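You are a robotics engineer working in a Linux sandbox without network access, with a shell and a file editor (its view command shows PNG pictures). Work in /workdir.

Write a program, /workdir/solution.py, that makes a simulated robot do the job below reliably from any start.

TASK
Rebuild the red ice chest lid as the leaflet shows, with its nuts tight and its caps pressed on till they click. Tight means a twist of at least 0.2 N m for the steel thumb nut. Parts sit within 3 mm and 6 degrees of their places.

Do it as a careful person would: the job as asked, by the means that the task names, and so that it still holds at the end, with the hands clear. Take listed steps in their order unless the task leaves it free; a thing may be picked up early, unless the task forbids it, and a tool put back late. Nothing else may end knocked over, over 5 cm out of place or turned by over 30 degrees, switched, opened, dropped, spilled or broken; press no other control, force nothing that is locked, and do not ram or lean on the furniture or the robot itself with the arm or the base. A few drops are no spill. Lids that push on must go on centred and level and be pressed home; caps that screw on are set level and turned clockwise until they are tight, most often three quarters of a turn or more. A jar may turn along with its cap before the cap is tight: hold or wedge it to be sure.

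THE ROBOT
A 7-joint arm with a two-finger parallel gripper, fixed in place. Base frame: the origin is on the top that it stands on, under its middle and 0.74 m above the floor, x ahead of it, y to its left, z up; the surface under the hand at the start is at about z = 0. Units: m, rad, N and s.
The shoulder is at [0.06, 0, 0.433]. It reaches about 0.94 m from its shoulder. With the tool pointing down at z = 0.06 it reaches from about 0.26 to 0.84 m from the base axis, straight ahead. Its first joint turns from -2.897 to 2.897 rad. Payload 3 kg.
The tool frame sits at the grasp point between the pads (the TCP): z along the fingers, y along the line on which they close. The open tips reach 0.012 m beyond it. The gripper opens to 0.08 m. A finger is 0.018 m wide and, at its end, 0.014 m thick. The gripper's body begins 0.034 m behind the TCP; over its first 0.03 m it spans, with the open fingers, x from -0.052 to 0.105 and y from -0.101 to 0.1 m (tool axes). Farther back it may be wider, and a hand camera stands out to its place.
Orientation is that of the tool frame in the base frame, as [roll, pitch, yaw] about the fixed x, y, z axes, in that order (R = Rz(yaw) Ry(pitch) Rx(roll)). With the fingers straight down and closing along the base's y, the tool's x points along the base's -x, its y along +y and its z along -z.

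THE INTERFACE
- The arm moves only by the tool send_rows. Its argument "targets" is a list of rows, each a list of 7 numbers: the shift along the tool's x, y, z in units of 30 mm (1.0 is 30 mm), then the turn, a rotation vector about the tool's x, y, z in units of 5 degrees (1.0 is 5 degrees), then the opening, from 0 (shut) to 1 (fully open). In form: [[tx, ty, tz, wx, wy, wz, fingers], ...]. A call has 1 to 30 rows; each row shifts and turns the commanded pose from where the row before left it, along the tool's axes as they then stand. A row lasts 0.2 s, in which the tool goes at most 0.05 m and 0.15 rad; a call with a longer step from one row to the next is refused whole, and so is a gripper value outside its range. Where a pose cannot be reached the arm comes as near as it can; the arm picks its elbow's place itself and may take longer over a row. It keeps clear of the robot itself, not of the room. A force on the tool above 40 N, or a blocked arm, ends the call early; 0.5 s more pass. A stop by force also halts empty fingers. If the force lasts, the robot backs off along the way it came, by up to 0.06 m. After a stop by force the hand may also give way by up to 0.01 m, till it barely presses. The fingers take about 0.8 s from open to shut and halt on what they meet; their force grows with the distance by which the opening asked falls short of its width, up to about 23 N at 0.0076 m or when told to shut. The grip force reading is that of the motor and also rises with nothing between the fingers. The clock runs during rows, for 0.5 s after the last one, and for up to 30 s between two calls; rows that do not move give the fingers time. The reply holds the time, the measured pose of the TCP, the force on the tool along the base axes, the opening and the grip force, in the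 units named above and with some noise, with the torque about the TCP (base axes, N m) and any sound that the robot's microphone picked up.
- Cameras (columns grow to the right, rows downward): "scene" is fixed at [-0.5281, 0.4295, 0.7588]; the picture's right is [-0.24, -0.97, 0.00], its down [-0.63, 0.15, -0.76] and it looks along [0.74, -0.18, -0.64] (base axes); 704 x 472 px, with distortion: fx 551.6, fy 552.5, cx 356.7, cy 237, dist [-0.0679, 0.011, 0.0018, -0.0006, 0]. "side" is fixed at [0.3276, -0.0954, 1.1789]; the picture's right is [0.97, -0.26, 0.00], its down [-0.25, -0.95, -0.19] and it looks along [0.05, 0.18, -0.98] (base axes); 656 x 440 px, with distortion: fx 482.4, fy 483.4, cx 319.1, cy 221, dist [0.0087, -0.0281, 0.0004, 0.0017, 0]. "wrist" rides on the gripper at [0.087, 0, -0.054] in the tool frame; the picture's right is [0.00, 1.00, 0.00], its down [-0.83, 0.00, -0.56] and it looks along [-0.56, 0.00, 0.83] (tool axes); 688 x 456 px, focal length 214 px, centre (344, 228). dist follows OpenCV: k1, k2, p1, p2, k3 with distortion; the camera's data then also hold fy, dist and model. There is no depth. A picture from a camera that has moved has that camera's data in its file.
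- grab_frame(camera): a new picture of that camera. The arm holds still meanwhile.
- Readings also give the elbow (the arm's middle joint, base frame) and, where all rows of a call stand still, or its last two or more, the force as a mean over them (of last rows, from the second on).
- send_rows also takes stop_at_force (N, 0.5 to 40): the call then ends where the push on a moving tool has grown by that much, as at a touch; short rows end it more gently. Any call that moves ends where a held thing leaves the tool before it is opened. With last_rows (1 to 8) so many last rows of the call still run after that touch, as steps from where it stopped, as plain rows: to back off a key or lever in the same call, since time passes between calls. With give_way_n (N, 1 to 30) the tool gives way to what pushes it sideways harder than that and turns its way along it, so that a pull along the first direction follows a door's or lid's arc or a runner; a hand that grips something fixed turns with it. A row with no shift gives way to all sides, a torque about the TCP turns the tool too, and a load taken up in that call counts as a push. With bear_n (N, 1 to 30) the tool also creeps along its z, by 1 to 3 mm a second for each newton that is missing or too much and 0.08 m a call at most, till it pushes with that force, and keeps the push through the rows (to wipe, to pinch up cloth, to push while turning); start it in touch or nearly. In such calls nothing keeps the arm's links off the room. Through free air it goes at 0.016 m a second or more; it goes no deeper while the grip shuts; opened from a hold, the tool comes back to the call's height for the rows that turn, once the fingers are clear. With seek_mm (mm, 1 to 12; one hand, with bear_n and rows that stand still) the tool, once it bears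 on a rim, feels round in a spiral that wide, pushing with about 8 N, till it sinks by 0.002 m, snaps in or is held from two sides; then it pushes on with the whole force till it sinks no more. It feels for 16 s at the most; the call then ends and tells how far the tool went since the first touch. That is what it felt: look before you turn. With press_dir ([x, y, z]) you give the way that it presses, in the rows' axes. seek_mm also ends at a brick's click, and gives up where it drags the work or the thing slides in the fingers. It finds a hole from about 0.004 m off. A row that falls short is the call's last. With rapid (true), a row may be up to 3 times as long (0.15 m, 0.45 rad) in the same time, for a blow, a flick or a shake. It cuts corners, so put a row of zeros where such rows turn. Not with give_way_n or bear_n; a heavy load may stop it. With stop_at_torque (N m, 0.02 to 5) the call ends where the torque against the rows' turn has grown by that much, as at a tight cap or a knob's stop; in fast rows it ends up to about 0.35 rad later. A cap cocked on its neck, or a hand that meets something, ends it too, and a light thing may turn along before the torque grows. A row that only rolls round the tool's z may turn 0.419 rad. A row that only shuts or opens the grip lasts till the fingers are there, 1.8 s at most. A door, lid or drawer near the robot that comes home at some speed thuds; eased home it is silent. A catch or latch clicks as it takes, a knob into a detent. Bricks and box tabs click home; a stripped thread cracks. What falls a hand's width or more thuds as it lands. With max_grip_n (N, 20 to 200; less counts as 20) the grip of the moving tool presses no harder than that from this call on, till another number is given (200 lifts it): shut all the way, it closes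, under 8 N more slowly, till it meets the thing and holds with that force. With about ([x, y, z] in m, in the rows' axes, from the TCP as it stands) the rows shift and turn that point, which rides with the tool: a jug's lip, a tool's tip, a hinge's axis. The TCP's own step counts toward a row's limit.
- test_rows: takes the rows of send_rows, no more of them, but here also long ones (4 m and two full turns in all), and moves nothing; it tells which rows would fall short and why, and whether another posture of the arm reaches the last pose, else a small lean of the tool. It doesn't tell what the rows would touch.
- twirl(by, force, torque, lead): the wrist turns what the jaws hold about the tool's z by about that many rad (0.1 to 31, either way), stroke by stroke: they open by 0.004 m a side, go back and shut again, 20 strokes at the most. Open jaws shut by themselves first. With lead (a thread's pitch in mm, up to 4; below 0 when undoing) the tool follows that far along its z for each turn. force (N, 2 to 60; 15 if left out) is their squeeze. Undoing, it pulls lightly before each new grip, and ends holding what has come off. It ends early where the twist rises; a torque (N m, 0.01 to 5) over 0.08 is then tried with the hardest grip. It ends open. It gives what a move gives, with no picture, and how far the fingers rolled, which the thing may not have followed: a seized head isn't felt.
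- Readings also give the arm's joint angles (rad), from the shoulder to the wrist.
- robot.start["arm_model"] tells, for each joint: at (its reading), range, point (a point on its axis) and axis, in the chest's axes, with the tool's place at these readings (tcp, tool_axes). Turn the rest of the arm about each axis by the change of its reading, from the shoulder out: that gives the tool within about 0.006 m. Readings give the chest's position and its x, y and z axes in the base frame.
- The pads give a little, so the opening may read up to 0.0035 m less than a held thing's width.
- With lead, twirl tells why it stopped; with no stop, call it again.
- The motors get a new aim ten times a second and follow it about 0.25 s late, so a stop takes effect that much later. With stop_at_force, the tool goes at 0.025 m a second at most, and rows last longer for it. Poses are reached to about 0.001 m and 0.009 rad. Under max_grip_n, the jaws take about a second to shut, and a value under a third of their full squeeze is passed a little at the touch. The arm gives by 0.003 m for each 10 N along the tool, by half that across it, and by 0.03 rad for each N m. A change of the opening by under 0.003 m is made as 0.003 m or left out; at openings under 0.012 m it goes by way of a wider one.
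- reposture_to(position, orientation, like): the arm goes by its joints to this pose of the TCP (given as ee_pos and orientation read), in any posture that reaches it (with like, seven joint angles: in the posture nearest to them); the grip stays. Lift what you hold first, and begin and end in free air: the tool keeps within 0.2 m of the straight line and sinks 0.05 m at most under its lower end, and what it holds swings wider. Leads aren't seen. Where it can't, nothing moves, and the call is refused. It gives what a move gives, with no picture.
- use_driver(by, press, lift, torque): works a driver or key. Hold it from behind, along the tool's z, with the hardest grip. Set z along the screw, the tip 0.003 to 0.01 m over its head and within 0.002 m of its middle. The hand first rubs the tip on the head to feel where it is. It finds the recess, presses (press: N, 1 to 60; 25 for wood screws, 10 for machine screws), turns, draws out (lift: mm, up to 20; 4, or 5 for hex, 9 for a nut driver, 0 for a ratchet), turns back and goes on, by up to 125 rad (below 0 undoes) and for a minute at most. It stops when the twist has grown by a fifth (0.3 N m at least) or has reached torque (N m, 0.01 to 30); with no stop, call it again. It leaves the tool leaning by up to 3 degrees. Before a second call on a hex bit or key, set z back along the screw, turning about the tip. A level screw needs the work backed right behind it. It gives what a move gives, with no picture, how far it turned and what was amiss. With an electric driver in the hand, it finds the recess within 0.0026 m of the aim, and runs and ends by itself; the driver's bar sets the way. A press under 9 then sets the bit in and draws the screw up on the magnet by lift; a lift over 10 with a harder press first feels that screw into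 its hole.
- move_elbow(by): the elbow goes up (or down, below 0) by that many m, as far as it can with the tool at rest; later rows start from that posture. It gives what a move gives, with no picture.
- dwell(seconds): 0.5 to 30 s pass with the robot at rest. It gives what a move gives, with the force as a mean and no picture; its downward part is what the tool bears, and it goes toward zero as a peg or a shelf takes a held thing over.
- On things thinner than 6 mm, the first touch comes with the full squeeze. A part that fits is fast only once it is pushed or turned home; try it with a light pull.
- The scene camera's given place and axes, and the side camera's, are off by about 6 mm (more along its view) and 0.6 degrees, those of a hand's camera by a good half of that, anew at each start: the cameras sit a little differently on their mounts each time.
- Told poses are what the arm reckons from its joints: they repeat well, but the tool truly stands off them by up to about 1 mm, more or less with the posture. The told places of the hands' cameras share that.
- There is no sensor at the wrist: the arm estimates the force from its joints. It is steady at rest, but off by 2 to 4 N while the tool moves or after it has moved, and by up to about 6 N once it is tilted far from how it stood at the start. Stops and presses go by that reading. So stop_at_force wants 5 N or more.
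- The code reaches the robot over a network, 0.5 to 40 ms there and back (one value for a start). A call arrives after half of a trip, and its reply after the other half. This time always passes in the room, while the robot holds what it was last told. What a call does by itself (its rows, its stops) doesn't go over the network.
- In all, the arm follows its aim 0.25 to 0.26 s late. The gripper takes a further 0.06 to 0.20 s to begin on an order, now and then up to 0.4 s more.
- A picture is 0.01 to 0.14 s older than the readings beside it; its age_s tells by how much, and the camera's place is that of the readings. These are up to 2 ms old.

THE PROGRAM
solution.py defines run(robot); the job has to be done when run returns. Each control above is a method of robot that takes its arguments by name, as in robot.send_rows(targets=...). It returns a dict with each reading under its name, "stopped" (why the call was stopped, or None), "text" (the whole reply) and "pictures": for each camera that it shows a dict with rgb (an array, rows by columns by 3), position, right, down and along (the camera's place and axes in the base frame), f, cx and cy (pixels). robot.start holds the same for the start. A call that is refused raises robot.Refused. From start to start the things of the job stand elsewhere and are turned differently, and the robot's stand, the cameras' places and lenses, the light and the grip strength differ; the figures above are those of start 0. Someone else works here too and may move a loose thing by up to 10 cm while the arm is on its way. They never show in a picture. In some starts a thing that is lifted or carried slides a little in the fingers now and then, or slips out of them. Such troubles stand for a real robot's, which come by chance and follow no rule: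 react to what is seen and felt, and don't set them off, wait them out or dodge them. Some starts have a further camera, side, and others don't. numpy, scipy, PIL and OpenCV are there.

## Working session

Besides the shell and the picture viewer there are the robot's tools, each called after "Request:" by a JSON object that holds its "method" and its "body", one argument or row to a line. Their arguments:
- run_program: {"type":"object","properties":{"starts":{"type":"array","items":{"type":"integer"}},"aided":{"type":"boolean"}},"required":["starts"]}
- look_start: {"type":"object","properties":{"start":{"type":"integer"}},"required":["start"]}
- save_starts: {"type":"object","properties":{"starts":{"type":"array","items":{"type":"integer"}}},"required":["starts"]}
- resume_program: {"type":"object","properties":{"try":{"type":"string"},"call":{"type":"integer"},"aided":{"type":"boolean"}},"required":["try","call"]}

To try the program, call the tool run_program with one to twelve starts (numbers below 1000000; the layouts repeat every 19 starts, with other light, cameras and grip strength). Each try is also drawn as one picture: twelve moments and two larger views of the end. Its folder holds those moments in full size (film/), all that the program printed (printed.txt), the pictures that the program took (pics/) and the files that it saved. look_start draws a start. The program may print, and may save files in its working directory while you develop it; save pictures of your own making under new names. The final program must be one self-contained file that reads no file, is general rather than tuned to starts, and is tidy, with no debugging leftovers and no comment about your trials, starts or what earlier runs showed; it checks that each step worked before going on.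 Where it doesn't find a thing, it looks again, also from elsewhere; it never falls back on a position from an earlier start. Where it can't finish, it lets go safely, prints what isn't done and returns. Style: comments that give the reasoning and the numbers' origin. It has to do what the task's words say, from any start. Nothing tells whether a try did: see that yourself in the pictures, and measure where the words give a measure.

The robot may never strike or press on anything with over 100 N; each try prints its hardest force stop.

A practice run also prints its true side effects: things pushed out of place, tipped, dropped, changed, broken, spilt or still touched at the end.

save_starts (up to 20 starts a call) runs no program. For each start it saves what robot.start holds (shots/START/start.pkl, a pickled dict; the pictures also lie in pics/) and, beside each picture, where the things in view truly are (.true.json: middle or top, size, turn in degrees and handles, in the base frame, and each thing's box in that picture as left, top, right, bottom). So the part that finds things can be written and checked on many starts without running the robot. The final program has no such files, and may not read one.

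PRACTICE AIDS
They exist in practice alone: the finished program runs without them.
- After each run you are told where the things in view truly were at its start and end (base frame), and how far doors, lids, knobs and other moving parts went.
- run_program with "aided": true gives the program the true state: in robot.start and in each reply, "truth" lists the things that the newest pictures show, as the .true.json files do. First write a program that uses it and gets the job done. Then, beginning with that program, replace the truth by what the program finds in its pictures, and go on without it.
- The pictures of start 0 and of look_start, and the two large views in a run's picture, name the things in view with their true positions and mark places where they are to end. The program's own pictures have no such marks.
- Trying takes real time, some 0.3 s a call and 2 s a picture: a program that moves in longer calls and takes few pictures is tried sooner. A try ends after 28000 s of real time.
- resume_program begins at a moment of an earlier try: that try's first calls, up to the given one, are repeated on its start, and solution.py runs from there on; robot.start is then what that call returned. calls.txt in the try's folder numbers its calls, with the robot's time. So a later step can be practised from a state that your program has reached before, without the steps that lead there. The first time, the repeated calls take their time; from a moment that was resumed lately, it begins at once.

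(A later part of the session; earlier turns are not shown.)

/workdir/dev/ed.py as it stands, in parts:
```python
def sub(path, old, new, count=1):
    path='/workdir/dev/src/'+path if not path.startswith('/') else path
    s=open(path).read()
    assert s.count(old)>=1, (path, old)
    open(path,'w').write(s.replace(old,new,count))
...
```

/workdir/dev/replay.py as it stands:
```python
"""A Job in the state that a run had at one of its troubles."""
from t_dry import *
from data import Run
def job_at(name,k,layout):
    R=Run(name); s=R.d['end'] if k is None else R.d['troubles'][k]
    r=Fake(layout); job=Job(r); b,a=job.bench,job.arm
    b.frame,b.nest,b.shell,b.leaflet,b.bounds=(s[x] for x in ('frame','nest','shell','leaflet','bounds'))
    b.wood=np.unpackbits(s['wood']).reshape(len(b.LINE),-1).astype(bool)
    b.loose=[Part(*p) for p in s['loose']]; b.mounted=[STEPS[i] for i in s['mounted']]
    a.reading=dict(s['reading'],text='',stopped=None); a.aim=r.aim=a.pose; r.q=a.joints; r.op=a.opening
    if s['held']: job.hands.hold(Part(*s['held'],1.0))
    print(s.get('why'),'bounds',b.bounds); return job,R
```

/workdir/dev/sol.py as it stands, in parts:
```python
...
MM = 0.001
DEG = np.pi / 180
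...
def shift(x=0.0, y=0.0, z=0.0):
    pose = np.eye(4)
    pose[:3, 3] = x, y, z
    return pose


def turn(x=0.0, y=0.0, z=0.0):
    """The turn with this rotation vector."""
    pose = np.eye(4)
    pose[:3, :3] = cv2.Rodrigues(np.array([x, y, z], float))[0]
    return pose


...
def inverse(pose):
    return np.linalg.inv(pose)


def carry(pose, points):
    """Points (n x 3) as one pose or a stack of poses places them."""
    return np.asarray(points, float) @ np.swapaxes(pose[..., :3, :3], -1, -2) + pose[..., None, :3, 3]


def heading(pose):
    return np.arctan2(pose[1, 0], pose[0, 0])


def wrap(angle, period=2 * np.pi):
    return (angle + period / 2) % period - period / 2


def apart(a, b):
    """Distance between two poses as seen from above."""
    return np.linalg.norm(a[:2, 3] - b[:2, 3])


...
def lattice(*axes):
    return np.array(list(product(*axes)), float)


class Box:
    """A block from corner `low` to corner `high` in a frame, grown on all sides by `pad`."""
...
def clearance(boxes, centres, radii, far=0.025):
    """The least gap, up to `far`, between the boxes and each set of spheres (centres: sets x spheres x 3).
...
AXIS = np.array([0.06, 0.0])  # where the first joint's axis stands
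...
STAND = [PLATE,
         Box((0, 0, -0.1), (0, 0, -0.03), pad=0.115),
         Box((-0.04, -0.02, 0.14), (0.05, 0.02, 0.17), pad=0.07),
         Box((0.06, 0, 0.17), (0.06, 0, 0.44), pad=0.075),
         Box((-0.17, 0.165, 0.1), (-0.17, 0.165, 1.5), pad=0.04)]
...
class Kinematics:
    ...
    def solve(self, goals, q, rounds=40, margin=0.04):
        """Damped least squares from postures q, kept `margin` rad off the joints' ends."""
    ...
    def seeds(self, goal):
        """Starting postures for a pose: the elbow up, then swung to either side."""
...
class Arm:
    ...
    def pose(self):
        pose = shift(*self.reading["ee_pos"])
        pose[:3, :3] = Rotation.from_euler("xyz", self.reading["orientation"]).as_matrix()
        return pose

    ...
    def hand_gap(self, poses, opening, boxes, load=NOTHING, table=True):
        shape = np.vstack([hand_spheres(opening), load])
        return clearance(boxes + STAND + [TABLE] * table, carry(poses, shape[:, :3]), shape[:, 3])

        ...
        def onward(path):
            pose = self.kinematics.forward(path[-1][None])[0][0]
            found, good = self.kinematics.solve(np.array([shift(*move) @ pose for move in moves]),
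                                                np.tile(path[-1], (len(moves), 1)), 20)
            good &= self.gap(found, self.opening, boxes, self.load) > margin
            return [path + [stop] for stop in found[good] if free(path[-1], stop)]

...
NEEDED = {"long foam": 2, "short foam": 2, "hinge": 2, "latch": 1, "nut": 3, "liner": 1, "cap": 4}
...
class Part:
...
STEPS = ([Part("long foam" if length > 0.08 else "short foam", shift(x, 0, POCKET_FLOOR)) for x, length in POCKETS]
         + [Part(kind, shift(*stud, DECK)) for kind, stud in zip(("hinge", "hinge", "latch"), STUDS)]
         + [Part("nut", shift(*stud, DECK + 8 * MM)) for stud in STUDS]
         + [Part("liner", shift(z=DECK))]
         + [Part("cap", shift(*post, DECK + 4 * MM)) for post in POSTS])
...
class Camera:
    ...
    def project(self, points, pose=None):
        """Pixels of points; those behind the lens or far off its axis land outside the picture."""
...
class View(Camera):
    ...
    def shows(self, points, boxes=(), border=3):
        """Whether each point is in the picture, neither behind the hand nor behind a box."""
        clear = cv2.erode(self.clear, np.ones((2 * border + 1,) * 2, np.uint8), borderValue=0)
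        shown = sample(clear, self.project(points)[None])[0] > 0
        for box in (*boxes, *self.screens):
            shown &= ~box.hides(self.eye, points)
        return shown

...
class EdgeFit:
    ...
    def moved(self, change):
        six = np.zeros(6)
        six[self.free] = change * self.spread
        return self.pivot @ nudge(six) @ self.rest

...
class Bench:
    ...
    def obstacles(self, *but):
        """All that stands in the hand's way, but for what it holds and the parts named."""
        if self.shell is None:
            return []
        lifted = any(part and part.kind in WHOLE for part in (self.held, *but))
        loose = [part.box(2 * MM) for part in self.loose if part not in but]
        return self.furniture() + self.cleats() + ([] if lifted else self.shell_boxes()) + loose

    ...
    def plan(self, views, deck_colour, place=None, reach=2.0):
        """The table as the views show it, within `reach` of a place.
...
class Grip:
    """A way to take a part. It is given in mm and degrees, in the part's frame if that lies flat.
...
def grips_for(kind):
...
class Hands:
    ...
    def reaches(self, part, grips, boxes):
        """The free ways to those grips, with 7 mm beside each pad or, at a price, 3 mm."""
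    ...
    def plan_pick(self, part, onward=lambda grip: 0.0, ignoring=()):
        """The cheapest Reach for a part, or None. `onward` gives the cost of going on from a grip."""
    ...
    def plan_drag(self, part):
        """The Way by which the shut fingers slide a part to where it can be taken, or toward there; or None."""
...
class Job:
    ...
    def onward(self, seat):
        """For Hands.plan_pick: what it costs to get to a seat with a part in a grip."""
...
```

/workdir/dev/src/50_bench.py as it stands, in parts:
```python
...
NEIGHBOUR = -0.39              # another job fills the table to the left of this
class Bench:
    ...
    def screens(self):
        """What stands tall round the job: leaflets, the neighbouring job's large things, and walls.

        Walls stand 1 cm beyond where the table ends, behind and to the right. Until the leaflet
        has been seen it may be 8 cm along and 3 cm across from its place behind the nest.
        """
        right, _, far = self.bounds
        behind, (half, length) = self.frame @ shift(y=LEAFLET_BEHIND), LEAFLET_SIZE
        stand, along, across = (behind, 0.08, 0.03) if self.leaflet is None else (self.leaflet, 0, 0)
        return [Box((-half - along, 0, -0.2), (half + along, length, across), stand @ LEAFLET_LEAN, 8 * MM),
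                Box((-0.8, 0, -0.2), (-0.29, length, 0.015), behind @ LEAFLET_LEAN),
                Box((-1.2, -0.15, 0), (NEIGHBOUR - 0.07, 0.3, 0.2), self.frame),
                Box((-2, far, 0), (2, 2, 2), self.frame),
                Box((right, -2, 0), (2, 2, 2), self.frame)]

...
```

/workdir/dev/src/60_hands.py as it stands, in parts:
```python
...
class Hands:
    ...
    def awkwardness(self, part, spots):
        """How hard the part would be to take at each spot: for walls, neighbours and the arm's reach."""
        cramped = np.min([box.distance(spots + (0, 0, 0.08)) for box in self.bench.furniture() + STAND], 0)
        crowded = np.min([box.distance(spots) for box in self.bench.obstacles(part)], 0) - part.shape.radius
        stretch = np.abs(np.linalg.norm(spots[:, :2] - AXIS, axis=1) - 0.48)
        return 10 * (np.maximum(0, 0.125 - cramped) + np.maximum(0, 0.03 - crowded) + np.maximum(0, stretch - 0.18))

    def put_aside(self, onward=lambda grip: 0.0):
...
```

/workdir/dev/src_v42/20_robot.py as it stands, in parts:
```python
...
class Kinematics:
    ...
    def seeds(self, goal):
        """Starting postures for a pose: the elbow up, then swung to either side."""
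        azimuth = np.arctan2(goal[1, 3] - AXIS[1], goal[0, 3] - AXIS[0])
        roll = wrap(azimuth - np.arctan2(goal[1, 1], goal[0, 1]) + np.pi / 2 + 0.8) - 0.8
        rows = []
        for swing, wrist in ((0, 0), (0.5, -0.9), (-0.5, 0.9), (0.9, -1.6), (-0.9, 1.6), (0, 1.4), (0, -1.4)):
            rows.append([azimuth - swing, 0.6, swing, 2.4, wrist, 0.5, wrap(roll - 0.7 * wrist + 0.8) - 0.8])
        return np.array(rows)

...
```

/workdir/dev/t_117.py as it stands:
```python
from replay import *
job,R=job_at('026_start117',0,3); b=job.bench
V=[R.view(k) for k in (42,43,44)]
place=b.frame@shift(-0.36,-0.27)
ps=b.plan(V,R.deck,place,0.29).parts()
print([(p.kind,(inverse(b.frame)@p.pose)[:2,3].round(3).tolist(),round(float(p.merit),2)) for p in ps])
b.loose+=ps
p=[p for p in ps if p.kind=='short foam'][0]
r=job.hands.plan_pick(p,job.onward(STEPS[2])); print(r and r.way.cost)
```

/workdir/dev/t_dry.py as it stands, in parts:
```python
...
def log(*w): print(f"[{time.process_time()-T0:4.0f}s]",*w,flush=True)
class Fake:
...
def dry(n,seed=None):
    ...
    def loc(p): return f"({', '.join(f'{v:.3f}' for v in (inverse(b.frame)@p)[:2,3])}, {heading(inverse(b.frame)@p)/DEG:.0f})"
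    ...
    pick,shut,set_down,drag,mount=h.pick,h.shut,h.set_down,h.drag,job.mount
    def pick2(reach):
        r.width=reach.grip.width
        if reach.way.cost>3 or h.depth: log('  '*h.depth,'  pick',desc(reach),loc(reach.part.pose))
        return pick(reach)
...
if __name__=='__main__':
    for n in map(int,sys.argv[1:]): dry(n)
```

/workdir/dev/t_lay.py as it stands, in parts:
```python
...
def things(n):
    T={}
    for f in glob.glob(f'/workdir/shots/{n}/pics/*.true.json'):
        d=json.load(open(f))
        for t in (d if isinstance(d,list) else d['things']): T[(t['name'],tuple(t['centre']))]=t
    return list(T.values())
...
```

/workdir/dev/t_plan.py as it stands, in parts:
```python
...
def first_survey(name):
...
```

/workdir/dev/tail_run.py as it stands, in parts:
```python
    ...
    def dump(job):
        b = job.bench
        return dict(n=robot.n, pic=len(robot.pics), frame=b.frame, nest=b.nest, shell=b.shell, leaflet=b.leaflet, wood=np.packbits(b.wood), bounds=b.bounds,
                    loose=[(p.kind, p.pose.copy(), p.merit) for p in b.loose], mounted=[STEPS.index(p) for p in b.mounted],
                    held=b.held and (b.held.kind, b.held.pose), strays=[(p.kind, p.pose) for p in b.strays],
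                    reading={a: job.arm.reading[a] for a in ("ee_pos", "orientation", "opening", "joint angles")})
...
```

```bash
cd /workdir/dev; cat >> t_117.py <<'EOF'
print(p.pose[:3,3],heading(p.pose)/DEG,[(q.kind,q.pose[:2,3].round(3),round(float(q.merit),2)) for q in b.loose if apart(q.pose,p.pose)<0.3])
r=job.hands.plan_pick(p,job.onward(STEPS[2]),ignoring=b.loose); print(r and r.way.cost)
print((b.frame@shift(-0.36,-0.27))[:3,3])
k=job.arm.kinematics
for yaw in (90,-90):
    g=p.pose@Grip(0,0,17,yaw,41,0).pose
    q,ok=k.solve(np.tile(g,(7,1,1)),k.seeds(g)); print(ok,q.round(2)); print(job.arm.hand_gap(g[None],0.055,b.obstacles(*b.loose)))
EOF
OMP_NUM_THREADS=1 python3 t_117.py
```

```text
the short foam is not where it was seen bounds [np.float64(0.6150000000000014), np.float64(-0.37999999999999956), np.float64(0.43000000000000116)]
[('liner', [-0.296, -0.06], 0.76), ('short foam', [-0.408, -0.21], 0.89), ('cap', [-0.162, -0.38], 0.48)]
None
[-0.4   0.05  0.  ] 150.27578344453983 [('liner', array([-0.28,  0.2 ]), 0.89), ('liner', array([-0.28,  0.2 ]), 0.76), ('short foam', array([-0.4 ,  0.05]), 0.89), ('cap', array([-0.15, -0.12]), 0.48)]
None
[-0.35 -0.01  0.  ]
[False  True False  True  True False  True] [[ 2.82  0.72  0.13  2.37 -0.18  0.07  2.04]
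 [ 2.56  0.79  0.3   2.27 -1.1   0.24 -3.47]
 [ 2.82  0.72  0.13  2.37 -0.18  0.07  2.04]
 [ 2.14  0.97  0.68  2.23 -1.47  0.55 -3.32]
 [ 2.72  1.01  0.48  1.82  2.27 -0.54 -0.4 ]
 [ 2.82  0.72  0.13  2.37 -0.18  0.07  2.04]
 [ 2.64  0.77  0.23  2.28 -1.    0.19 -3.54]]
[-0.01]
[ True  True  True  True  True  True  True] [[ 2.82  0.74  0.09  2.33 -0.68  0.1  -0.63]
 [ 2.57  0.78  0.29  2.27 -1.09  0.23 -0.34]
 [ 2.82  0.74  0.09  2.33 -0.68  0.1  -0.62]
 [ 2.14  0.97  0.68  2.23 -1.47  0.55 -0.18]
 [ 2.72  1.01  0.48  1.82  2.27 -0.54 -3.54]
 [ 2.81  0.74  0.1   2.33 -0.71  0.11 -0.6 ]
 [ 2.64  0.77  0.23  2.28 -1.    0.19 -0.4 ]]
[-0.01]
```

```bash
cd /workdir/dev; cat >> t_117.py <<'EOF'
print(heading(inverse(b.frame)@p.pose)/DEG)
for yaw,w in ((90,41),(-90,41),(0,64),(180,64)):
    g=p.pose@Grip(0,0,17,yaw,w,0).pose
    print(yaw,[round(float(job.arm.hand_gap(g[None],w*MM+0.014,[box])[0]),3) for box in b.obstacles(*b.loose)[:8]], job.arm.hand_gap(g[None],w*MM+0.014,[]))
rs=list(job.hands.reaches(p,grips_for(p.kind),b.obstacles(*b.loose))); print(len(rs),sorted(round(float(r.way.cost),1) for r in rs)[:20])
print(job.hands.plan_drag(p))
EOF
OMP_NUM_THREADS=1 python3 t_117.py | tail -7
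```

```text
149.99999999999997
90 [0.017, 0.017, -0.009, 0.017, 0.017, 0.015, 0.017, 0.017] [0.02]
-90 [0.017, 0.017, -0.013, 0.017, 0.017, 0.015, 0.017, 0.017] [0.02]
0 [0.017, 0.017, -0.007, 0.017, 0.017, 0.014, 0.017, 0.017] [0.02]
180 [0.017, 0.017, 0.017, 0.017, 0.017, 0.014, 0.017, 0.017] [0.02]
0 []
None
```

```bash
cd /workdir; ls runs/026_start117 runs/026_start117/film | head -40
```

```text
runs/026_start117:
calls.txt
film
film.png
log.txt
pics
printed.txt
solution.py
state.pkl

runs/026_start117/film:
00_0s.png
01_32s.png
02_85s.png
03_116s.png
04_150s.png
05_210s.png
06_268s.png
07_375s.png
08_469s.png
09_583s.png
10_812s.png
11_859s.png
```

View /workdir/runs/026_start117/film.png

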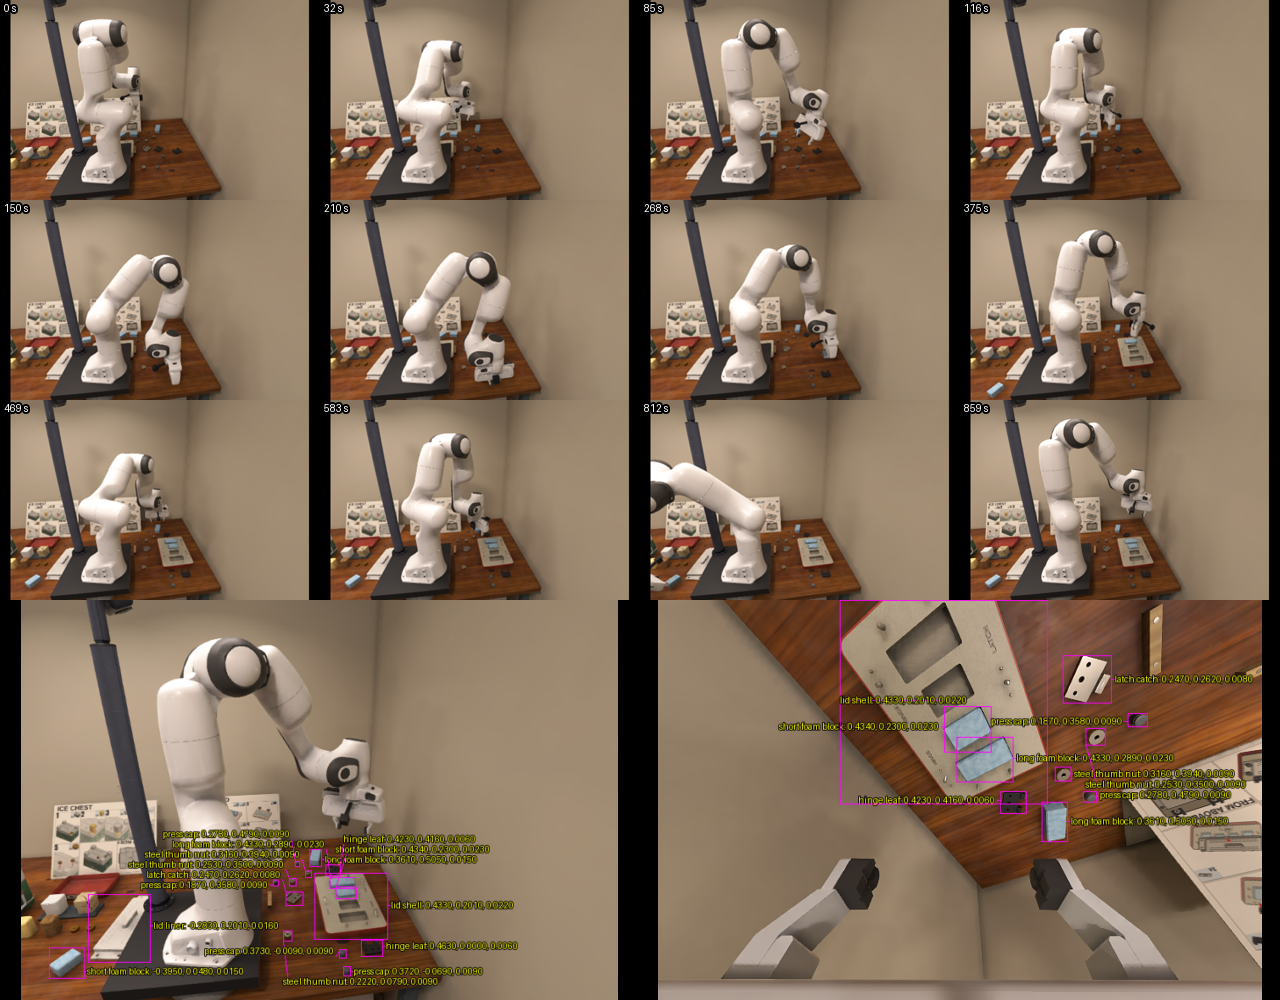

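```bash
cd /workdir/dev; cat t_lay.py | head -40; cat > t_nb.py <<'EOF'
from t_lay import *
from collections import Counter
c=Counter()
for n in range(19):
    for t in things(n): c[t['name']]+=1
print(c)
EOF
python3 t_nb.py; cat t_show.py
```

```text
from data import *
import json
LAY={0:(0.21,0.26,0),1:(0.39,-0.26,180),2:(0.438,-0.071,-45),8:(0.403,-0.035,-45),10:(0.26,-0.31,-90),18:(0.26,-0.26,-90),3:(0.01,0.26,0),5:(0.19,0.177,-45),6:(0.26,0.09,-90),7:(0.26,-0.01,-90)}
for a,bs in {0:(9,12,16),1:(4,),2:(11,13,14,15),10:(17,)}.items():
    for b in bs: LAY[b]=LAY[a]
def things(n):
    T={}
    for f in glob.glob(f'/workdir/shots/{n}/pics/*.true.json'):
        d=json.load(open(f))
        for t in (d if isinstance(d,list) else d['things']): T[(t['name'],tuple(t['centre']))]=t
    return list(T.values())
if __name__=='__main__':
    ims=[]
    for n in range(19):
        S=level(*LAY[n][:2],LAY[n][2]*DEG); im=np.full((330,440,3),255,np.uint8)
        def px(P): 
            q=carry(inverse(S),P); return np.c_[(q[:,0]+0.47)*400,(0.45-q[:,1])*400].astype(np.int32)
        def poly(box,c,t=1): cv2.polylines(im,[cv2.convexHull(px(box.corners()))],True,c,t)
        poly(PLATE,(0,0,0),2); poly(Box(SHELL_SIZE*(-1,-1,0),SHELL_SIZE,S),(0,0,200),2); poly(Box((-0.39,-0.375,0),(0.62,0.43,0),S),(150,150,150))
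        for r in (0.2,0.77): cv2.circle(im,tuple(px([(0.06,0,0)])[0].tolist()),int(r*400),(0,160,0))
        names=[]
        for t in things(n):
            s=np.array(t['size'])/2; c={'long foam block':(255,120,0),'short foam block':(255,200,0),'steel thumb nut':(0,150,255),'press cap':(200,0,200)}.get(t['name'],(60,60,60))
            if t['name'] not in KIND and t['name'] not in('lid shell','lid leaflet'): names.append((t['name'],carry(inverse(S),[t['centre']])[0,:2].round(2).tolist())); c=(0,0,255)
            poly(Box(-s,s,level(*t['centre'][:2],t['yaw']*DEG)),c,2 if t['name'] in KIND else 1)
        print(n,sum(t['name'] in KIND for t in things(n)),names)
        cv2.putText(im,str(n),(5,25),0,0.9,(0,0,0),2); ims.append(im)
    ims.append(ims[0]*0+255)
    cv2.imwrite('/tmp/lay.png',np.vstack([np.hstack(ims[i:i+4]) for i in range(0,20,4)]))
Counter({'press cap': 76, 'steel thumb nut': 57, 'long foam block': 38, 'short foam block': 38, 'hinge leaf': 38, 'lid liner': 19, 'latch catch': 19, 'lid shell': 11, 'lid leaflet': 7})
"""t_show.py run:k run:k ... : pictures side by side"""
from data import *
ims=[]
for a in sys.argv[1:]:
    n,k=a.split(':'); im=Run(n).view(int(k)).rgb.astype(np.uint8)[...,::-1].copy(); cv2.putText(im,a,(5,20),0,0.6,(0,255,255),2); ims.append(im)
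while len(ims)%2: ims.append(ims[0]*0)
cv2.imwrite('/workdir/dev/plan.png',np.vstack([np.hstack(ims[i:i+2]) for i in range(0,len(ims),2)]))
```

```bash
cd /workdir/dev; cat > t_nb.py <<'EOF'
from t_plan import *
ims=[]
for name in sys.argv[1:]:
    R,b,V=first_survey(name)
    pts=carry(b.frame,lattice((-0.45,-0.55,-0.65),(-0.15,0,0.15),(0.0,0.1)))
    def sc(v): return v.shows(pts,STAND).sum()-3*np.linalg.norm(v.eye-pts.mean(0))
    v=max(V,key=sc); im=v.rgb.astype(np.uint8)[...,::-1].copy()
    for x,z,c in ((-0.40,0.0,(0,255,0)),(-0.46,0.0,(0,255,255)),(-0.46,0.1,(255,0,255))):
        P=v.project(carry(b.frame,[(x,0.2,z),(x,-0.15,z),(-0.6,-0.15,z)])).astype(np.int32); cv2.polylines(im,[P],False,c,1)
    cv2.putText(im,name,(5,20),0,0.6,(0,255,255),2); ims.append(cv2.resize(im,None,fx=0.8,fy=0.8))
cv2.imwrite('/workdir/dev/plan.png',np.vstack([np.hstack(ims[i:i+3]) for i in range(0,len(ims),3)]))
EOF
python3 t_nb.py $(cd ../runs; ls -d 026_start*)
```

```text
(no output)
```

View /workdir/dev/plan.png

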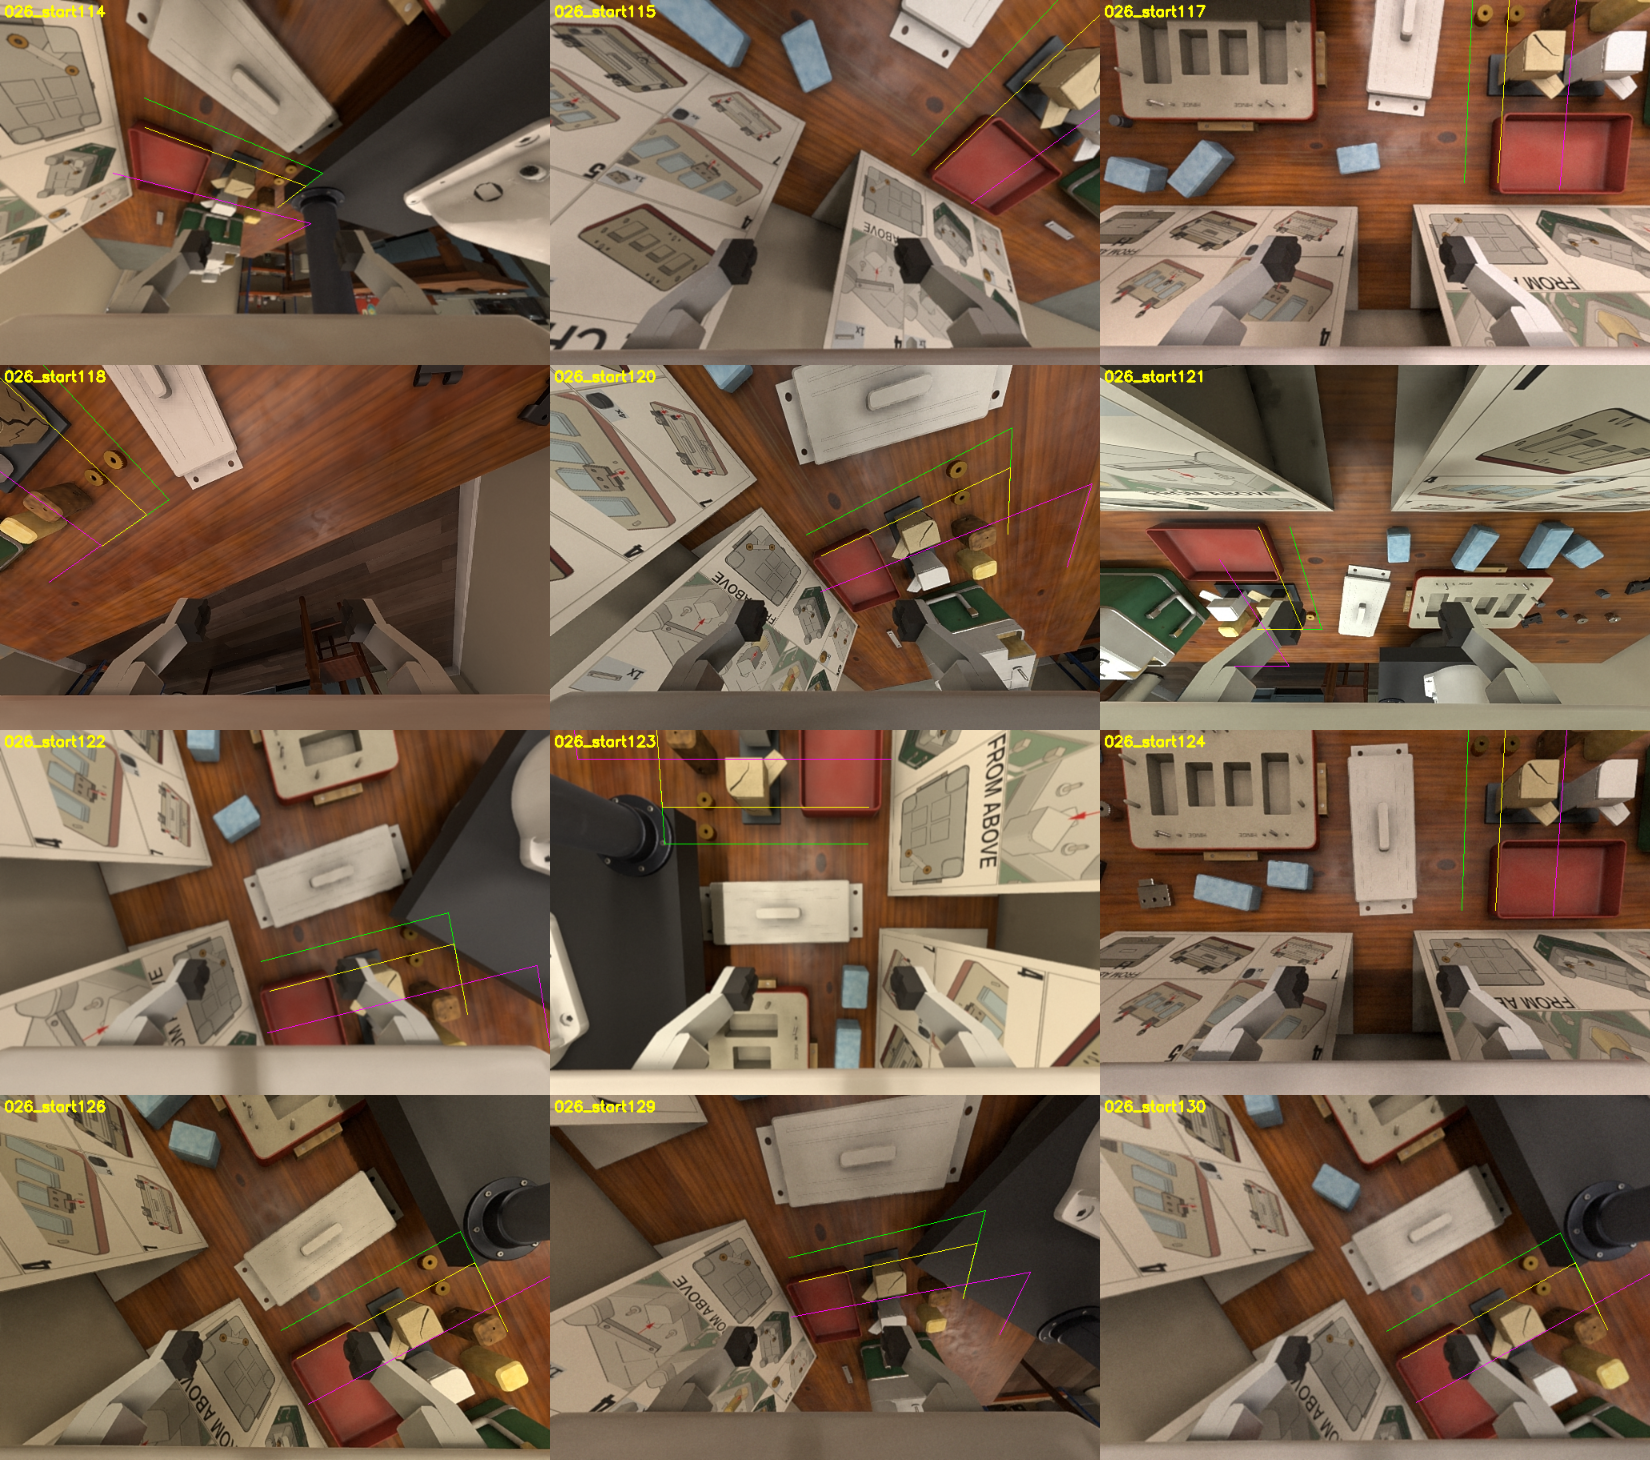

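```bash
cd /workdir/dev; cat > t_nb2.py <<'EOF'
from t_plan import *
C={}
for n in (117,120,122,126,130,118,121,129):
    R,b,V=first_survey(f'026_start{n}')
    pts=carry(b.frame,lattice((-0.45,-0.55,-0.65),(-0.15,0,0.15),(0.0,0.1)))
    C[n]=(b.frame,max(V,key=lambda v: v.shows(pts,STAND).sum()-3*np.linalg.norm(v.eye-pts.mean(0))))
def tri(obs):
    def e(x): return np.concatenate([C[n][1].project(carry(C[n][0],[x]))[0]-(np.array([(u%550)/0.8,(v%365)/0.8])) for n,(u,v) in obs.items()])
    r=least_squares(e,[-0.5,0,0.05]); return r.x.round(3),np.abs(r.fun).max().round(1)
print('carton',tri({117:(1540,50),120:(920,535),130:(1520,1318),126:(420,1325)}))
print('brown',tri({120:(982,543),130:(1592,1332),126:(490,1335),122:(447,1008),118:(40,505)}))
print('yellow',tri({120:(985,570),130:(1610,1372),126:(510,1378),118:(15,528)}))
print('white',tri({120:(933,578),130:(1555,1383),117:(1625,48)}))
print('disc',tri({120:(958,468),126:(430,1262),118:(114,459),123:(708,831)}))
EOF
python3 t_nb2.py
```

```text
carton (array([-0.46,  0.02,  0.06]), np.float64(4.2))
brown (array([-0.53, -0.07,  0.06]), np.float64(3.4))
yellow (array([-0.6 , -0.07,  0.06]), np.float64(2.6))
white (array([-0.56,  0.02,  0.07]), np.float64(0.5))Traceback (most recent call last):
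  File "/workdir/dev/t_nb2.py", line 14, in <module>
    print('disc',tri({120:(958,468),126:(430,1262),118:(114,459),123:(708,831)}))
                 ~~~^^^^^^^^^^^^^^^^^^^^^^^^^^^^^^^^^^^^^^^^^^^^^^^^^^^^^^^^^^^^
  File "/workdir/dev/t_nb2.py", line 9, in tri
    r=least_squares(e,[-0.5,0,0.05]); return r.x.round(3),np.abs(r.fun).max().round(1)
    return func(*args, **kwargs)
    vector_fun = VectorFunction(
        fun_wrapped,
    ...<6 lines>...
        workers=workers
    )
    self._update_fun()
    ~~~~~~~~~~~~~~~~^^
    self.f = self.fun_wrapped(xp_copy(self.x))
             ~~~~~~~~~~~~~~~~^^^^^^^^^^^^^^^^^
    return np.atleast_1d(self.fun(x))
                         ~~~~~~~~^^^
    return self.f(x, *self.args, **self.kwargs)
           ~~~~~~^^^^^^^^^^^^^^^^^^^^^^^^^^^^^^
  File "/workdir/dev/t_nb2.py", line 8, in e
    def e(x): return np.concatenate([C[n][1].project(carry(C[n][0],[x]))[0]-(np.array([(u%550)/0.8,(v%365)/0.8])) for n,(u,v) in obs.items()])
                                     ~^^^
KeyError: 123
```

```bash
cd /workdir/dev; python3 - <<'EOF'
from ed import *
sub('50_bench.py', '''                Box((-1.2, -0.15, 0), (NEIGHBOUR - 0.07, 0.3, 0.2), self.frame),
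''', '''                Box((-1.2, -0.11, 0), (NEIGHBOUR - 0.05, 0.3, 0.075), self.frame),   # its cartons are 7 cm high,
                Box((-1.2, -0.15, 0), (NEIGHBOUR - 0.17, 0.3, 0.2), self.frame),     # its chest is higher
''')
sub('60_hands.py', '''        return 10 * (np.maximum(0, 0.125 - cramped) + np.maximum(0, 0.03 - crowded) + np.maximum(0, stretch - 0.18))
''', '''        behind = np.abs(np.arctan2(spots[:, 1], spots[:, 0] - AXIS[0]))   # the first joint ends at 2.9 rad
        return 10 * np.maximum(0, [0.125 - cramped, 0.03 - crowded, stretch - 0.18, (behind - 2.5) / 5]).sum(0)
''')
EOF
cd ..; bash dev/build.sh dev/tail_log.py dev/tail_run.py; cd dev; OMP_NUM_THREADS=1 python3 t_117.py | tail -3; (OMP_NUM_THREADS=1 timeout 500 python3 t_dry.py 3 6 > /tmp/s1.txt 2>&1 & OMP_NUM_THREADS=1 timeout 500 python3 t_dry.py 7 0 > /tmp/s2.txt 2>&1; wait); cat /tmp/s1.txt /tmp/s2.txt | cut -c1-170
```

```text
180 [0.017, 0.017, 0.017, 0.017, 0.017, 0.017, 0.014, 0.017] [0.02]
0 []
None
[   0s] layout 3
[   3s]    # site [ 0.42 -0.05] -90.00000000000001
[  10s]      pick cap r=0.34 cost=0.1 price=0.0 lean=0 span=18/18 q3=0.0 q5=0.0 q6=-0.1 (0.345, -0.096, -69)
[  11s]      set down cap (0.360, -0.265, -90)
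[  11s]      pick hinge r=0.37 cost=0.1 price=0.0 lean=0 span=50/50 q3=0.0 q5=0.0 q6=-0.0 (0.330, -0.018, 52)
[  12s]      set down hinge (0.420, 0.155, 60)
[  13s]      pick hinge r=0.45 cost=0.1 price=0.0 lean=0 span=50/50 q3=0.0 q5=0.0 q6=0.1 (0.454, -0.060, 23)
[  14s]      set down hinge (0.450, -0.265, 0)
[  14s]      pick cap r=0.25 cost=0.8 price=0.0 lean=0 span=18/18 q3=0.1 q5=-2.0 q6=0.0 (0.294, -0.188, 111)
[  15s]      set down cap (0.360, -0.325, -30)
[  22s]      pick long foam r=0.44 cost=0.2 price=0.0 lean=0 span=41/41 q3=0.0 q5=0.0 q6=0.1 (0.041, 0.176, -43)
[  23s]      set down long foam (0.480, 0.245, -90)
[  25s]      pick short foam r=0.46 cost=0.8 price=0.6 lean=0 span=64/64 q3=0.0 q5=0.0 q6=0.2 (0.148, 0.185, -108)
[  25s]      set down short foam (0.330, 0.335, -60)
[  29s]    set down shell (0.420, -0.055, -90)
[  57s]    pick liner r=0.40 cost=7.4 price=2.6 lean=43 span=17/17 q3=0.8 q5=-0.2 q6=0.9 (-0.294, -0.060, 84)
[  71s]    set down lid (0.008, 0.008, 0)
[  72s]    push [8. 8. 9.]
[  72s] DONE 3 376
[  72s] layout 6
[  76s]    # site [ 0.45 -0.11] -90.00000000000001
[  81s]      pick cap r=0.29 cost=0.6 price=0.0 lean=0 span=18/18 q3=0.0 q5=0.0 q6=-0.2 (0.325, -0.030, -145)
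[  82s]      set down cap (0.390, 0.095, -150)
[  82s]      pick nut r=0.29 cost=0.5 price=0.0 lean=0 span=24/24 q3=0.0 q5=0.0 q6=-0.2 (0.369, -0.121, 34)
[  83s]      set down nut (0.390, -0.325, 0)
[  84s]    set down shell (0.450, -0.115, -90)
[ 111s]    pick nut r=0.18 cost=10.3 price=2.1 lean=43 span=24/24 q3=0.1 q5=0.1 q6=0.8 (0.210, -0.067, 82)
[ 113s]    set down nut (0.270, 0.095, 90)
[ 129s]    set down lid (-0.016, 0.016, 0)
[ 129s]    push [-16.  16.   9.]
[ 129s] DONE 6 361
[   0s] layout 7
[   3s]    # site [0.42 0.13] 90.0
[   9s]      pick cap r=0.40 cost=0.1 price=0.0 lean=0 span=18/18 q3=-0.0 q5=0.0 q6=0.0 (0.317, 0.026, 27)
[  10s]      set down cap (0.270, 0.035, 30)
[  11s]      pick nut r=0.50 cost=0.0 price=0.0 lean=0 span=24/24 q3=-0.0 q5=0.0 q6=0.2 (0.369, 0.126, 159)
[  12s]      set down nut (0.270, 0.125, 180)
[  13s]      pick hinge r=0.48 cost=0.1 price=0.0 lean=0 span=50/50 q3=-0.0 q5=0.0 q6=0.2 (0.399, 0.043, 26)
[  13s]      set down hinge (0.450, -0.145, 0)
[  14s]      pick latch r=0.54 cost=2.1 price=1.4 lean=15 span=52/52 q3=0.3 q5=0.2 q6=0.3 (0.266, 0.268, 53)
[  14s]      set down latch (0.360, 0.335, 0)
[  17s]    set down shell (0.420, 0.125, 90)
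[  67s]    pick cap r=0.16 cost=4.5 price=2.1 lean=43 span=18/18 q3=-0.1 q5=-0.1 q6=0.7 (0.133, -0.271, 89)
[  71s]    set down lid (0.016, 0.016, 0)
[  72s]    push [16. 16.  9.]
[  72s] DONE 7 365
[  72s] layout 0
[  78s]    pick long foam r=0.45 cost=5.0 price=3.5 lean=20 span=73/41 q3=0.5 q5=0.3 q6=0.3 (-0.026, 0.171, 80)
[  85s]    pick long foam r=0.53 cost=5.3 price=3.8 lean=20 span=73/41 q3=0.3 q5=0.2 q6=0.6 (0.147, 0.181, 79)
[ 125s] DONE 0 276
```

```bash
cd /workdir/dev; python3 - <<'EOF'
from ed import *
sub('20_robot.py', '''        azimuth = np.arctan2(goal[1, 3] - AXIS[1], goal[0, 3] - AXIS[0])
''', '''        # What lies right behind the robot is reached by its right side, as the pole stands on its left.
        azimuth = wrap(np.arctan2(goal[1, 3] - AXIS[1], goal[0, 3] - AXIS[0]) + 15 * DEG) - 15 * DEG
''')
EOF
cd ..; bash dev/build.sh dev/tail_log.py dev/tail_run.py; cd dev; OMP_NUM_THREADS=1 python3 t_117.py | tail -3
```

```text
180 [0.017, 0.017, 0.017, 0.017, 0.017, 0.017, 0.014, 0.017] [0.02]
338 [0.7, 0.9, 0.9, 0.9, 1.0, 1.0, 1.2, 1.4, 1.4, 1.4, 1.4, 1.5, 1.5, 1.6, 1.8, 1.9, 2.0, 2.0, 2.0, 2.1]
None
```

```bash
cd /workdir/dev; python3 - <<'EOF'
s=open('t_dry.py').read()
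s=s.replace('''    def pick2(reach):
        r.width=reach.grip.width
''','''    rng=np.random.default_rng(seed); moved={}; last=[None]
    def shove(p):
        for _ in range(50):
            ang,far=rng.uniform(0,2*np.pi),rng.uniform(0.03,0.1)
            new=shift(far*np.cos(ang),far*np.sin(ang))@p.pose@turn(z=rng.uniform(-1.2,1.2)); q=Part(p.kind,new); body=q.spheres
            L=carry(inverse(b.frame),body[:,:3])
            if L[:,0].max()<0.6 and L[:,1].min()>-0.37 and L[:,1].max()<0.41 and clearance(b.obstacles(p)+STAND,body[None,:,:3],body[:,3])[0]>0.008:
                last[0]=(p,p.pose,new); p.pose=new; moved[p]=1; log('  SHOVE',p.kind,loc(new)); return True
    recover=job.recover
    def recover2(t):
        if last[0] and last[0][0] in b.loose:
            p,old,new=last[0]; log('  FAIL',n,p.kind,loc(new),'now',loc(p.pose),t); p.pose=old; last[0]=None
            pickle.dump(dict(n=n,kind=p.kind,pose=new,loose=[(q.kind,q.pose) for q in b.loose if q is not p],shell=b.shell,mounted=len(b.mounted),frame=b.frame,leaflet=b.leaflet,wood=b.wood),open(f'/workdir/dev/mc/{n}_{seed}_{len(moved)}.pkl','wb'))
        recover(t)
    job.recover=recover2
    def pick2(reach):
        r.width=reach.grip.width
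        if seed is not None and reach.part.kind in NEEDED and reach.part not in moved and rng.random()<0.4 and shove(reach.part): return False
''').replace("for n in map(int,sys.argv[1:]): dry(n)","for a in sys.argv[1:]: dry(*map(int,a.split(':')))")
open('t_dry.py','w').write(s)
EOF
mkdir -p mc mcsnap; cp sol.py data.py t_lay.py t_pick.py t_dry.py mcsnap/; head -12 data.py; head -8 t_pick.py; OMP_NUM_THREADS=1 timeout 400 python3 t_dry.py 1:1 2>&1 | cut -c1-150
```

```text
import sys,pickle,glob,time; sys.path.insert(0,'/workdir/dev')
from sol import *
from cam import save,load
np.set_printoptions(suppress=True,precision=2,linewidth=170)
KIND={'long foam block':'long foam','short foam block':'short foam','lid liner':'liner','hinge leaf':'hinge','latch catch':'latch','steel thumb nut':'nut','press cap':'cap'}
def survey(run):
    d=pickle.load(open(run+'/survey.pkl','rb')); V=[]; T={}
    for p,tr,op,pose in d['log']:
        lens=Camera(p); lens.pose=d['lens']; V.append(View(p,d['mount'],past_hand(lens,op),0))
        for t in tr or []: T[(t['name'],tuple(np.round(t['centre'],2)))]=t
    d['views']=V; d['truth']=list(T.values())
    b=Bench(); b.settle(d['shell'],V,np.log(d['deck'][0]/d['deck'][1])); d['bench']=b
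from t_lay import *
import sol
class R:
    class Refused(Exception): pass
LEAF={14:(-0.015,0.335,0),15:(0.023,0.317,0),0:(-0.015,0.329,0),1:(0.006,0.338,0),3:(-0.003,0.336,0),4:(0.01,0.336,0),6:(-0.067,0.316,3),9:(-0.042,0.317,0),10:(0.01,0.333,-1),17:(-0.022,0.334,0),18:(-0.005,0.331,0)}
def world(n):
    r=R(); r.start=pickle.load(open(f'/workdir/shots/{n}/start.pkl','rb')); pose=LAY[n]
    job=Job(r); b=job.bench; b.frame=b.nest=b.shell=level(pose[0],pose[1],pose[2]*DEG); b.bounds=[0.62,-0.375,0.43]
[   0s] layout 1
[  11s]   SHOVE short foam (0.342, 0.004, -39)
[  14s]    pick long foam r=0.59 cost=6.1 price=5.2 lean=15 span=45/41 q3=-0.3 q5=-0.1 q6=0.1 (-0.050, 0.195, 80)
[  16s]    set down long foam (0.330, 0.065, 120)
[  17s]   SHOVE long foam (0.330, 0.115, 118)
[  38s]   SHOVE nut (0.185, -0.167, -53)
[  41s]    pick nut r=0.17 cost=7.8 price=3.2 lean=0 span=64/24 q3=0.2 q5=-2.6 q6=0.1 (0.185, -0.167, -53)
[  44s]   SHOVE nut (0.278, -0.136, -57)
[  45s]    pick nut r=0.13 cost=12.8 price=2.8 lean=55 span=24/24 q3=0.0 q5=0.0 q6=0.9 (0.278, -0.136, -57)
[  49s]    set down nut (0.300, 0.035, -60)
[  52s]   SHOVE liner (-0.269, -0.142, 99)
[  68s]   SHOVE cap (0.121, -0.225, 87)
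[  73s]   SHOVE cap (0.096, -0.188, -134)
[  76s] DONE 1 306
```

```bash
cd /workdir/dev; A=$(for s in 1 2; do for n in 0 2 4 6 8 10 12 14 16 18; do echo -n "$n:$((s*100+n)) "; done; done); B=$(for s in 1 2; do for n in 1 3 5 7 9 11 13 15 17; do echo -n "$n:$((s*100+n)) "; done; done); export OMP_NUM_THREADS=1; nohup setsid nice -n 19 python3 t_dry.py $A > mc/a.txt 2>&1 & 
cd /workdir/dev; export OMP_NUM_THREADS=1; B=$(for s in 1 2; do for n in 1 3 5 7 9 11 13 15 17; do echo -n "$n:$((s*100+n)) "; done; done); nohup setsid nice -n 19 python3 t_dry.py $B > mc/b.txt 2>&1 &
sleep 3; cd /workdir; cp -r dev/src dev/src_v43; tail -3 solution.py | cut -c1-100
```

```text
    finally:
        job = robot.job
        pickle.dump(dict(pics=robot.pics, mount=job.eyes.mount, shell=job.bench.shell, deck=job.eyes
```

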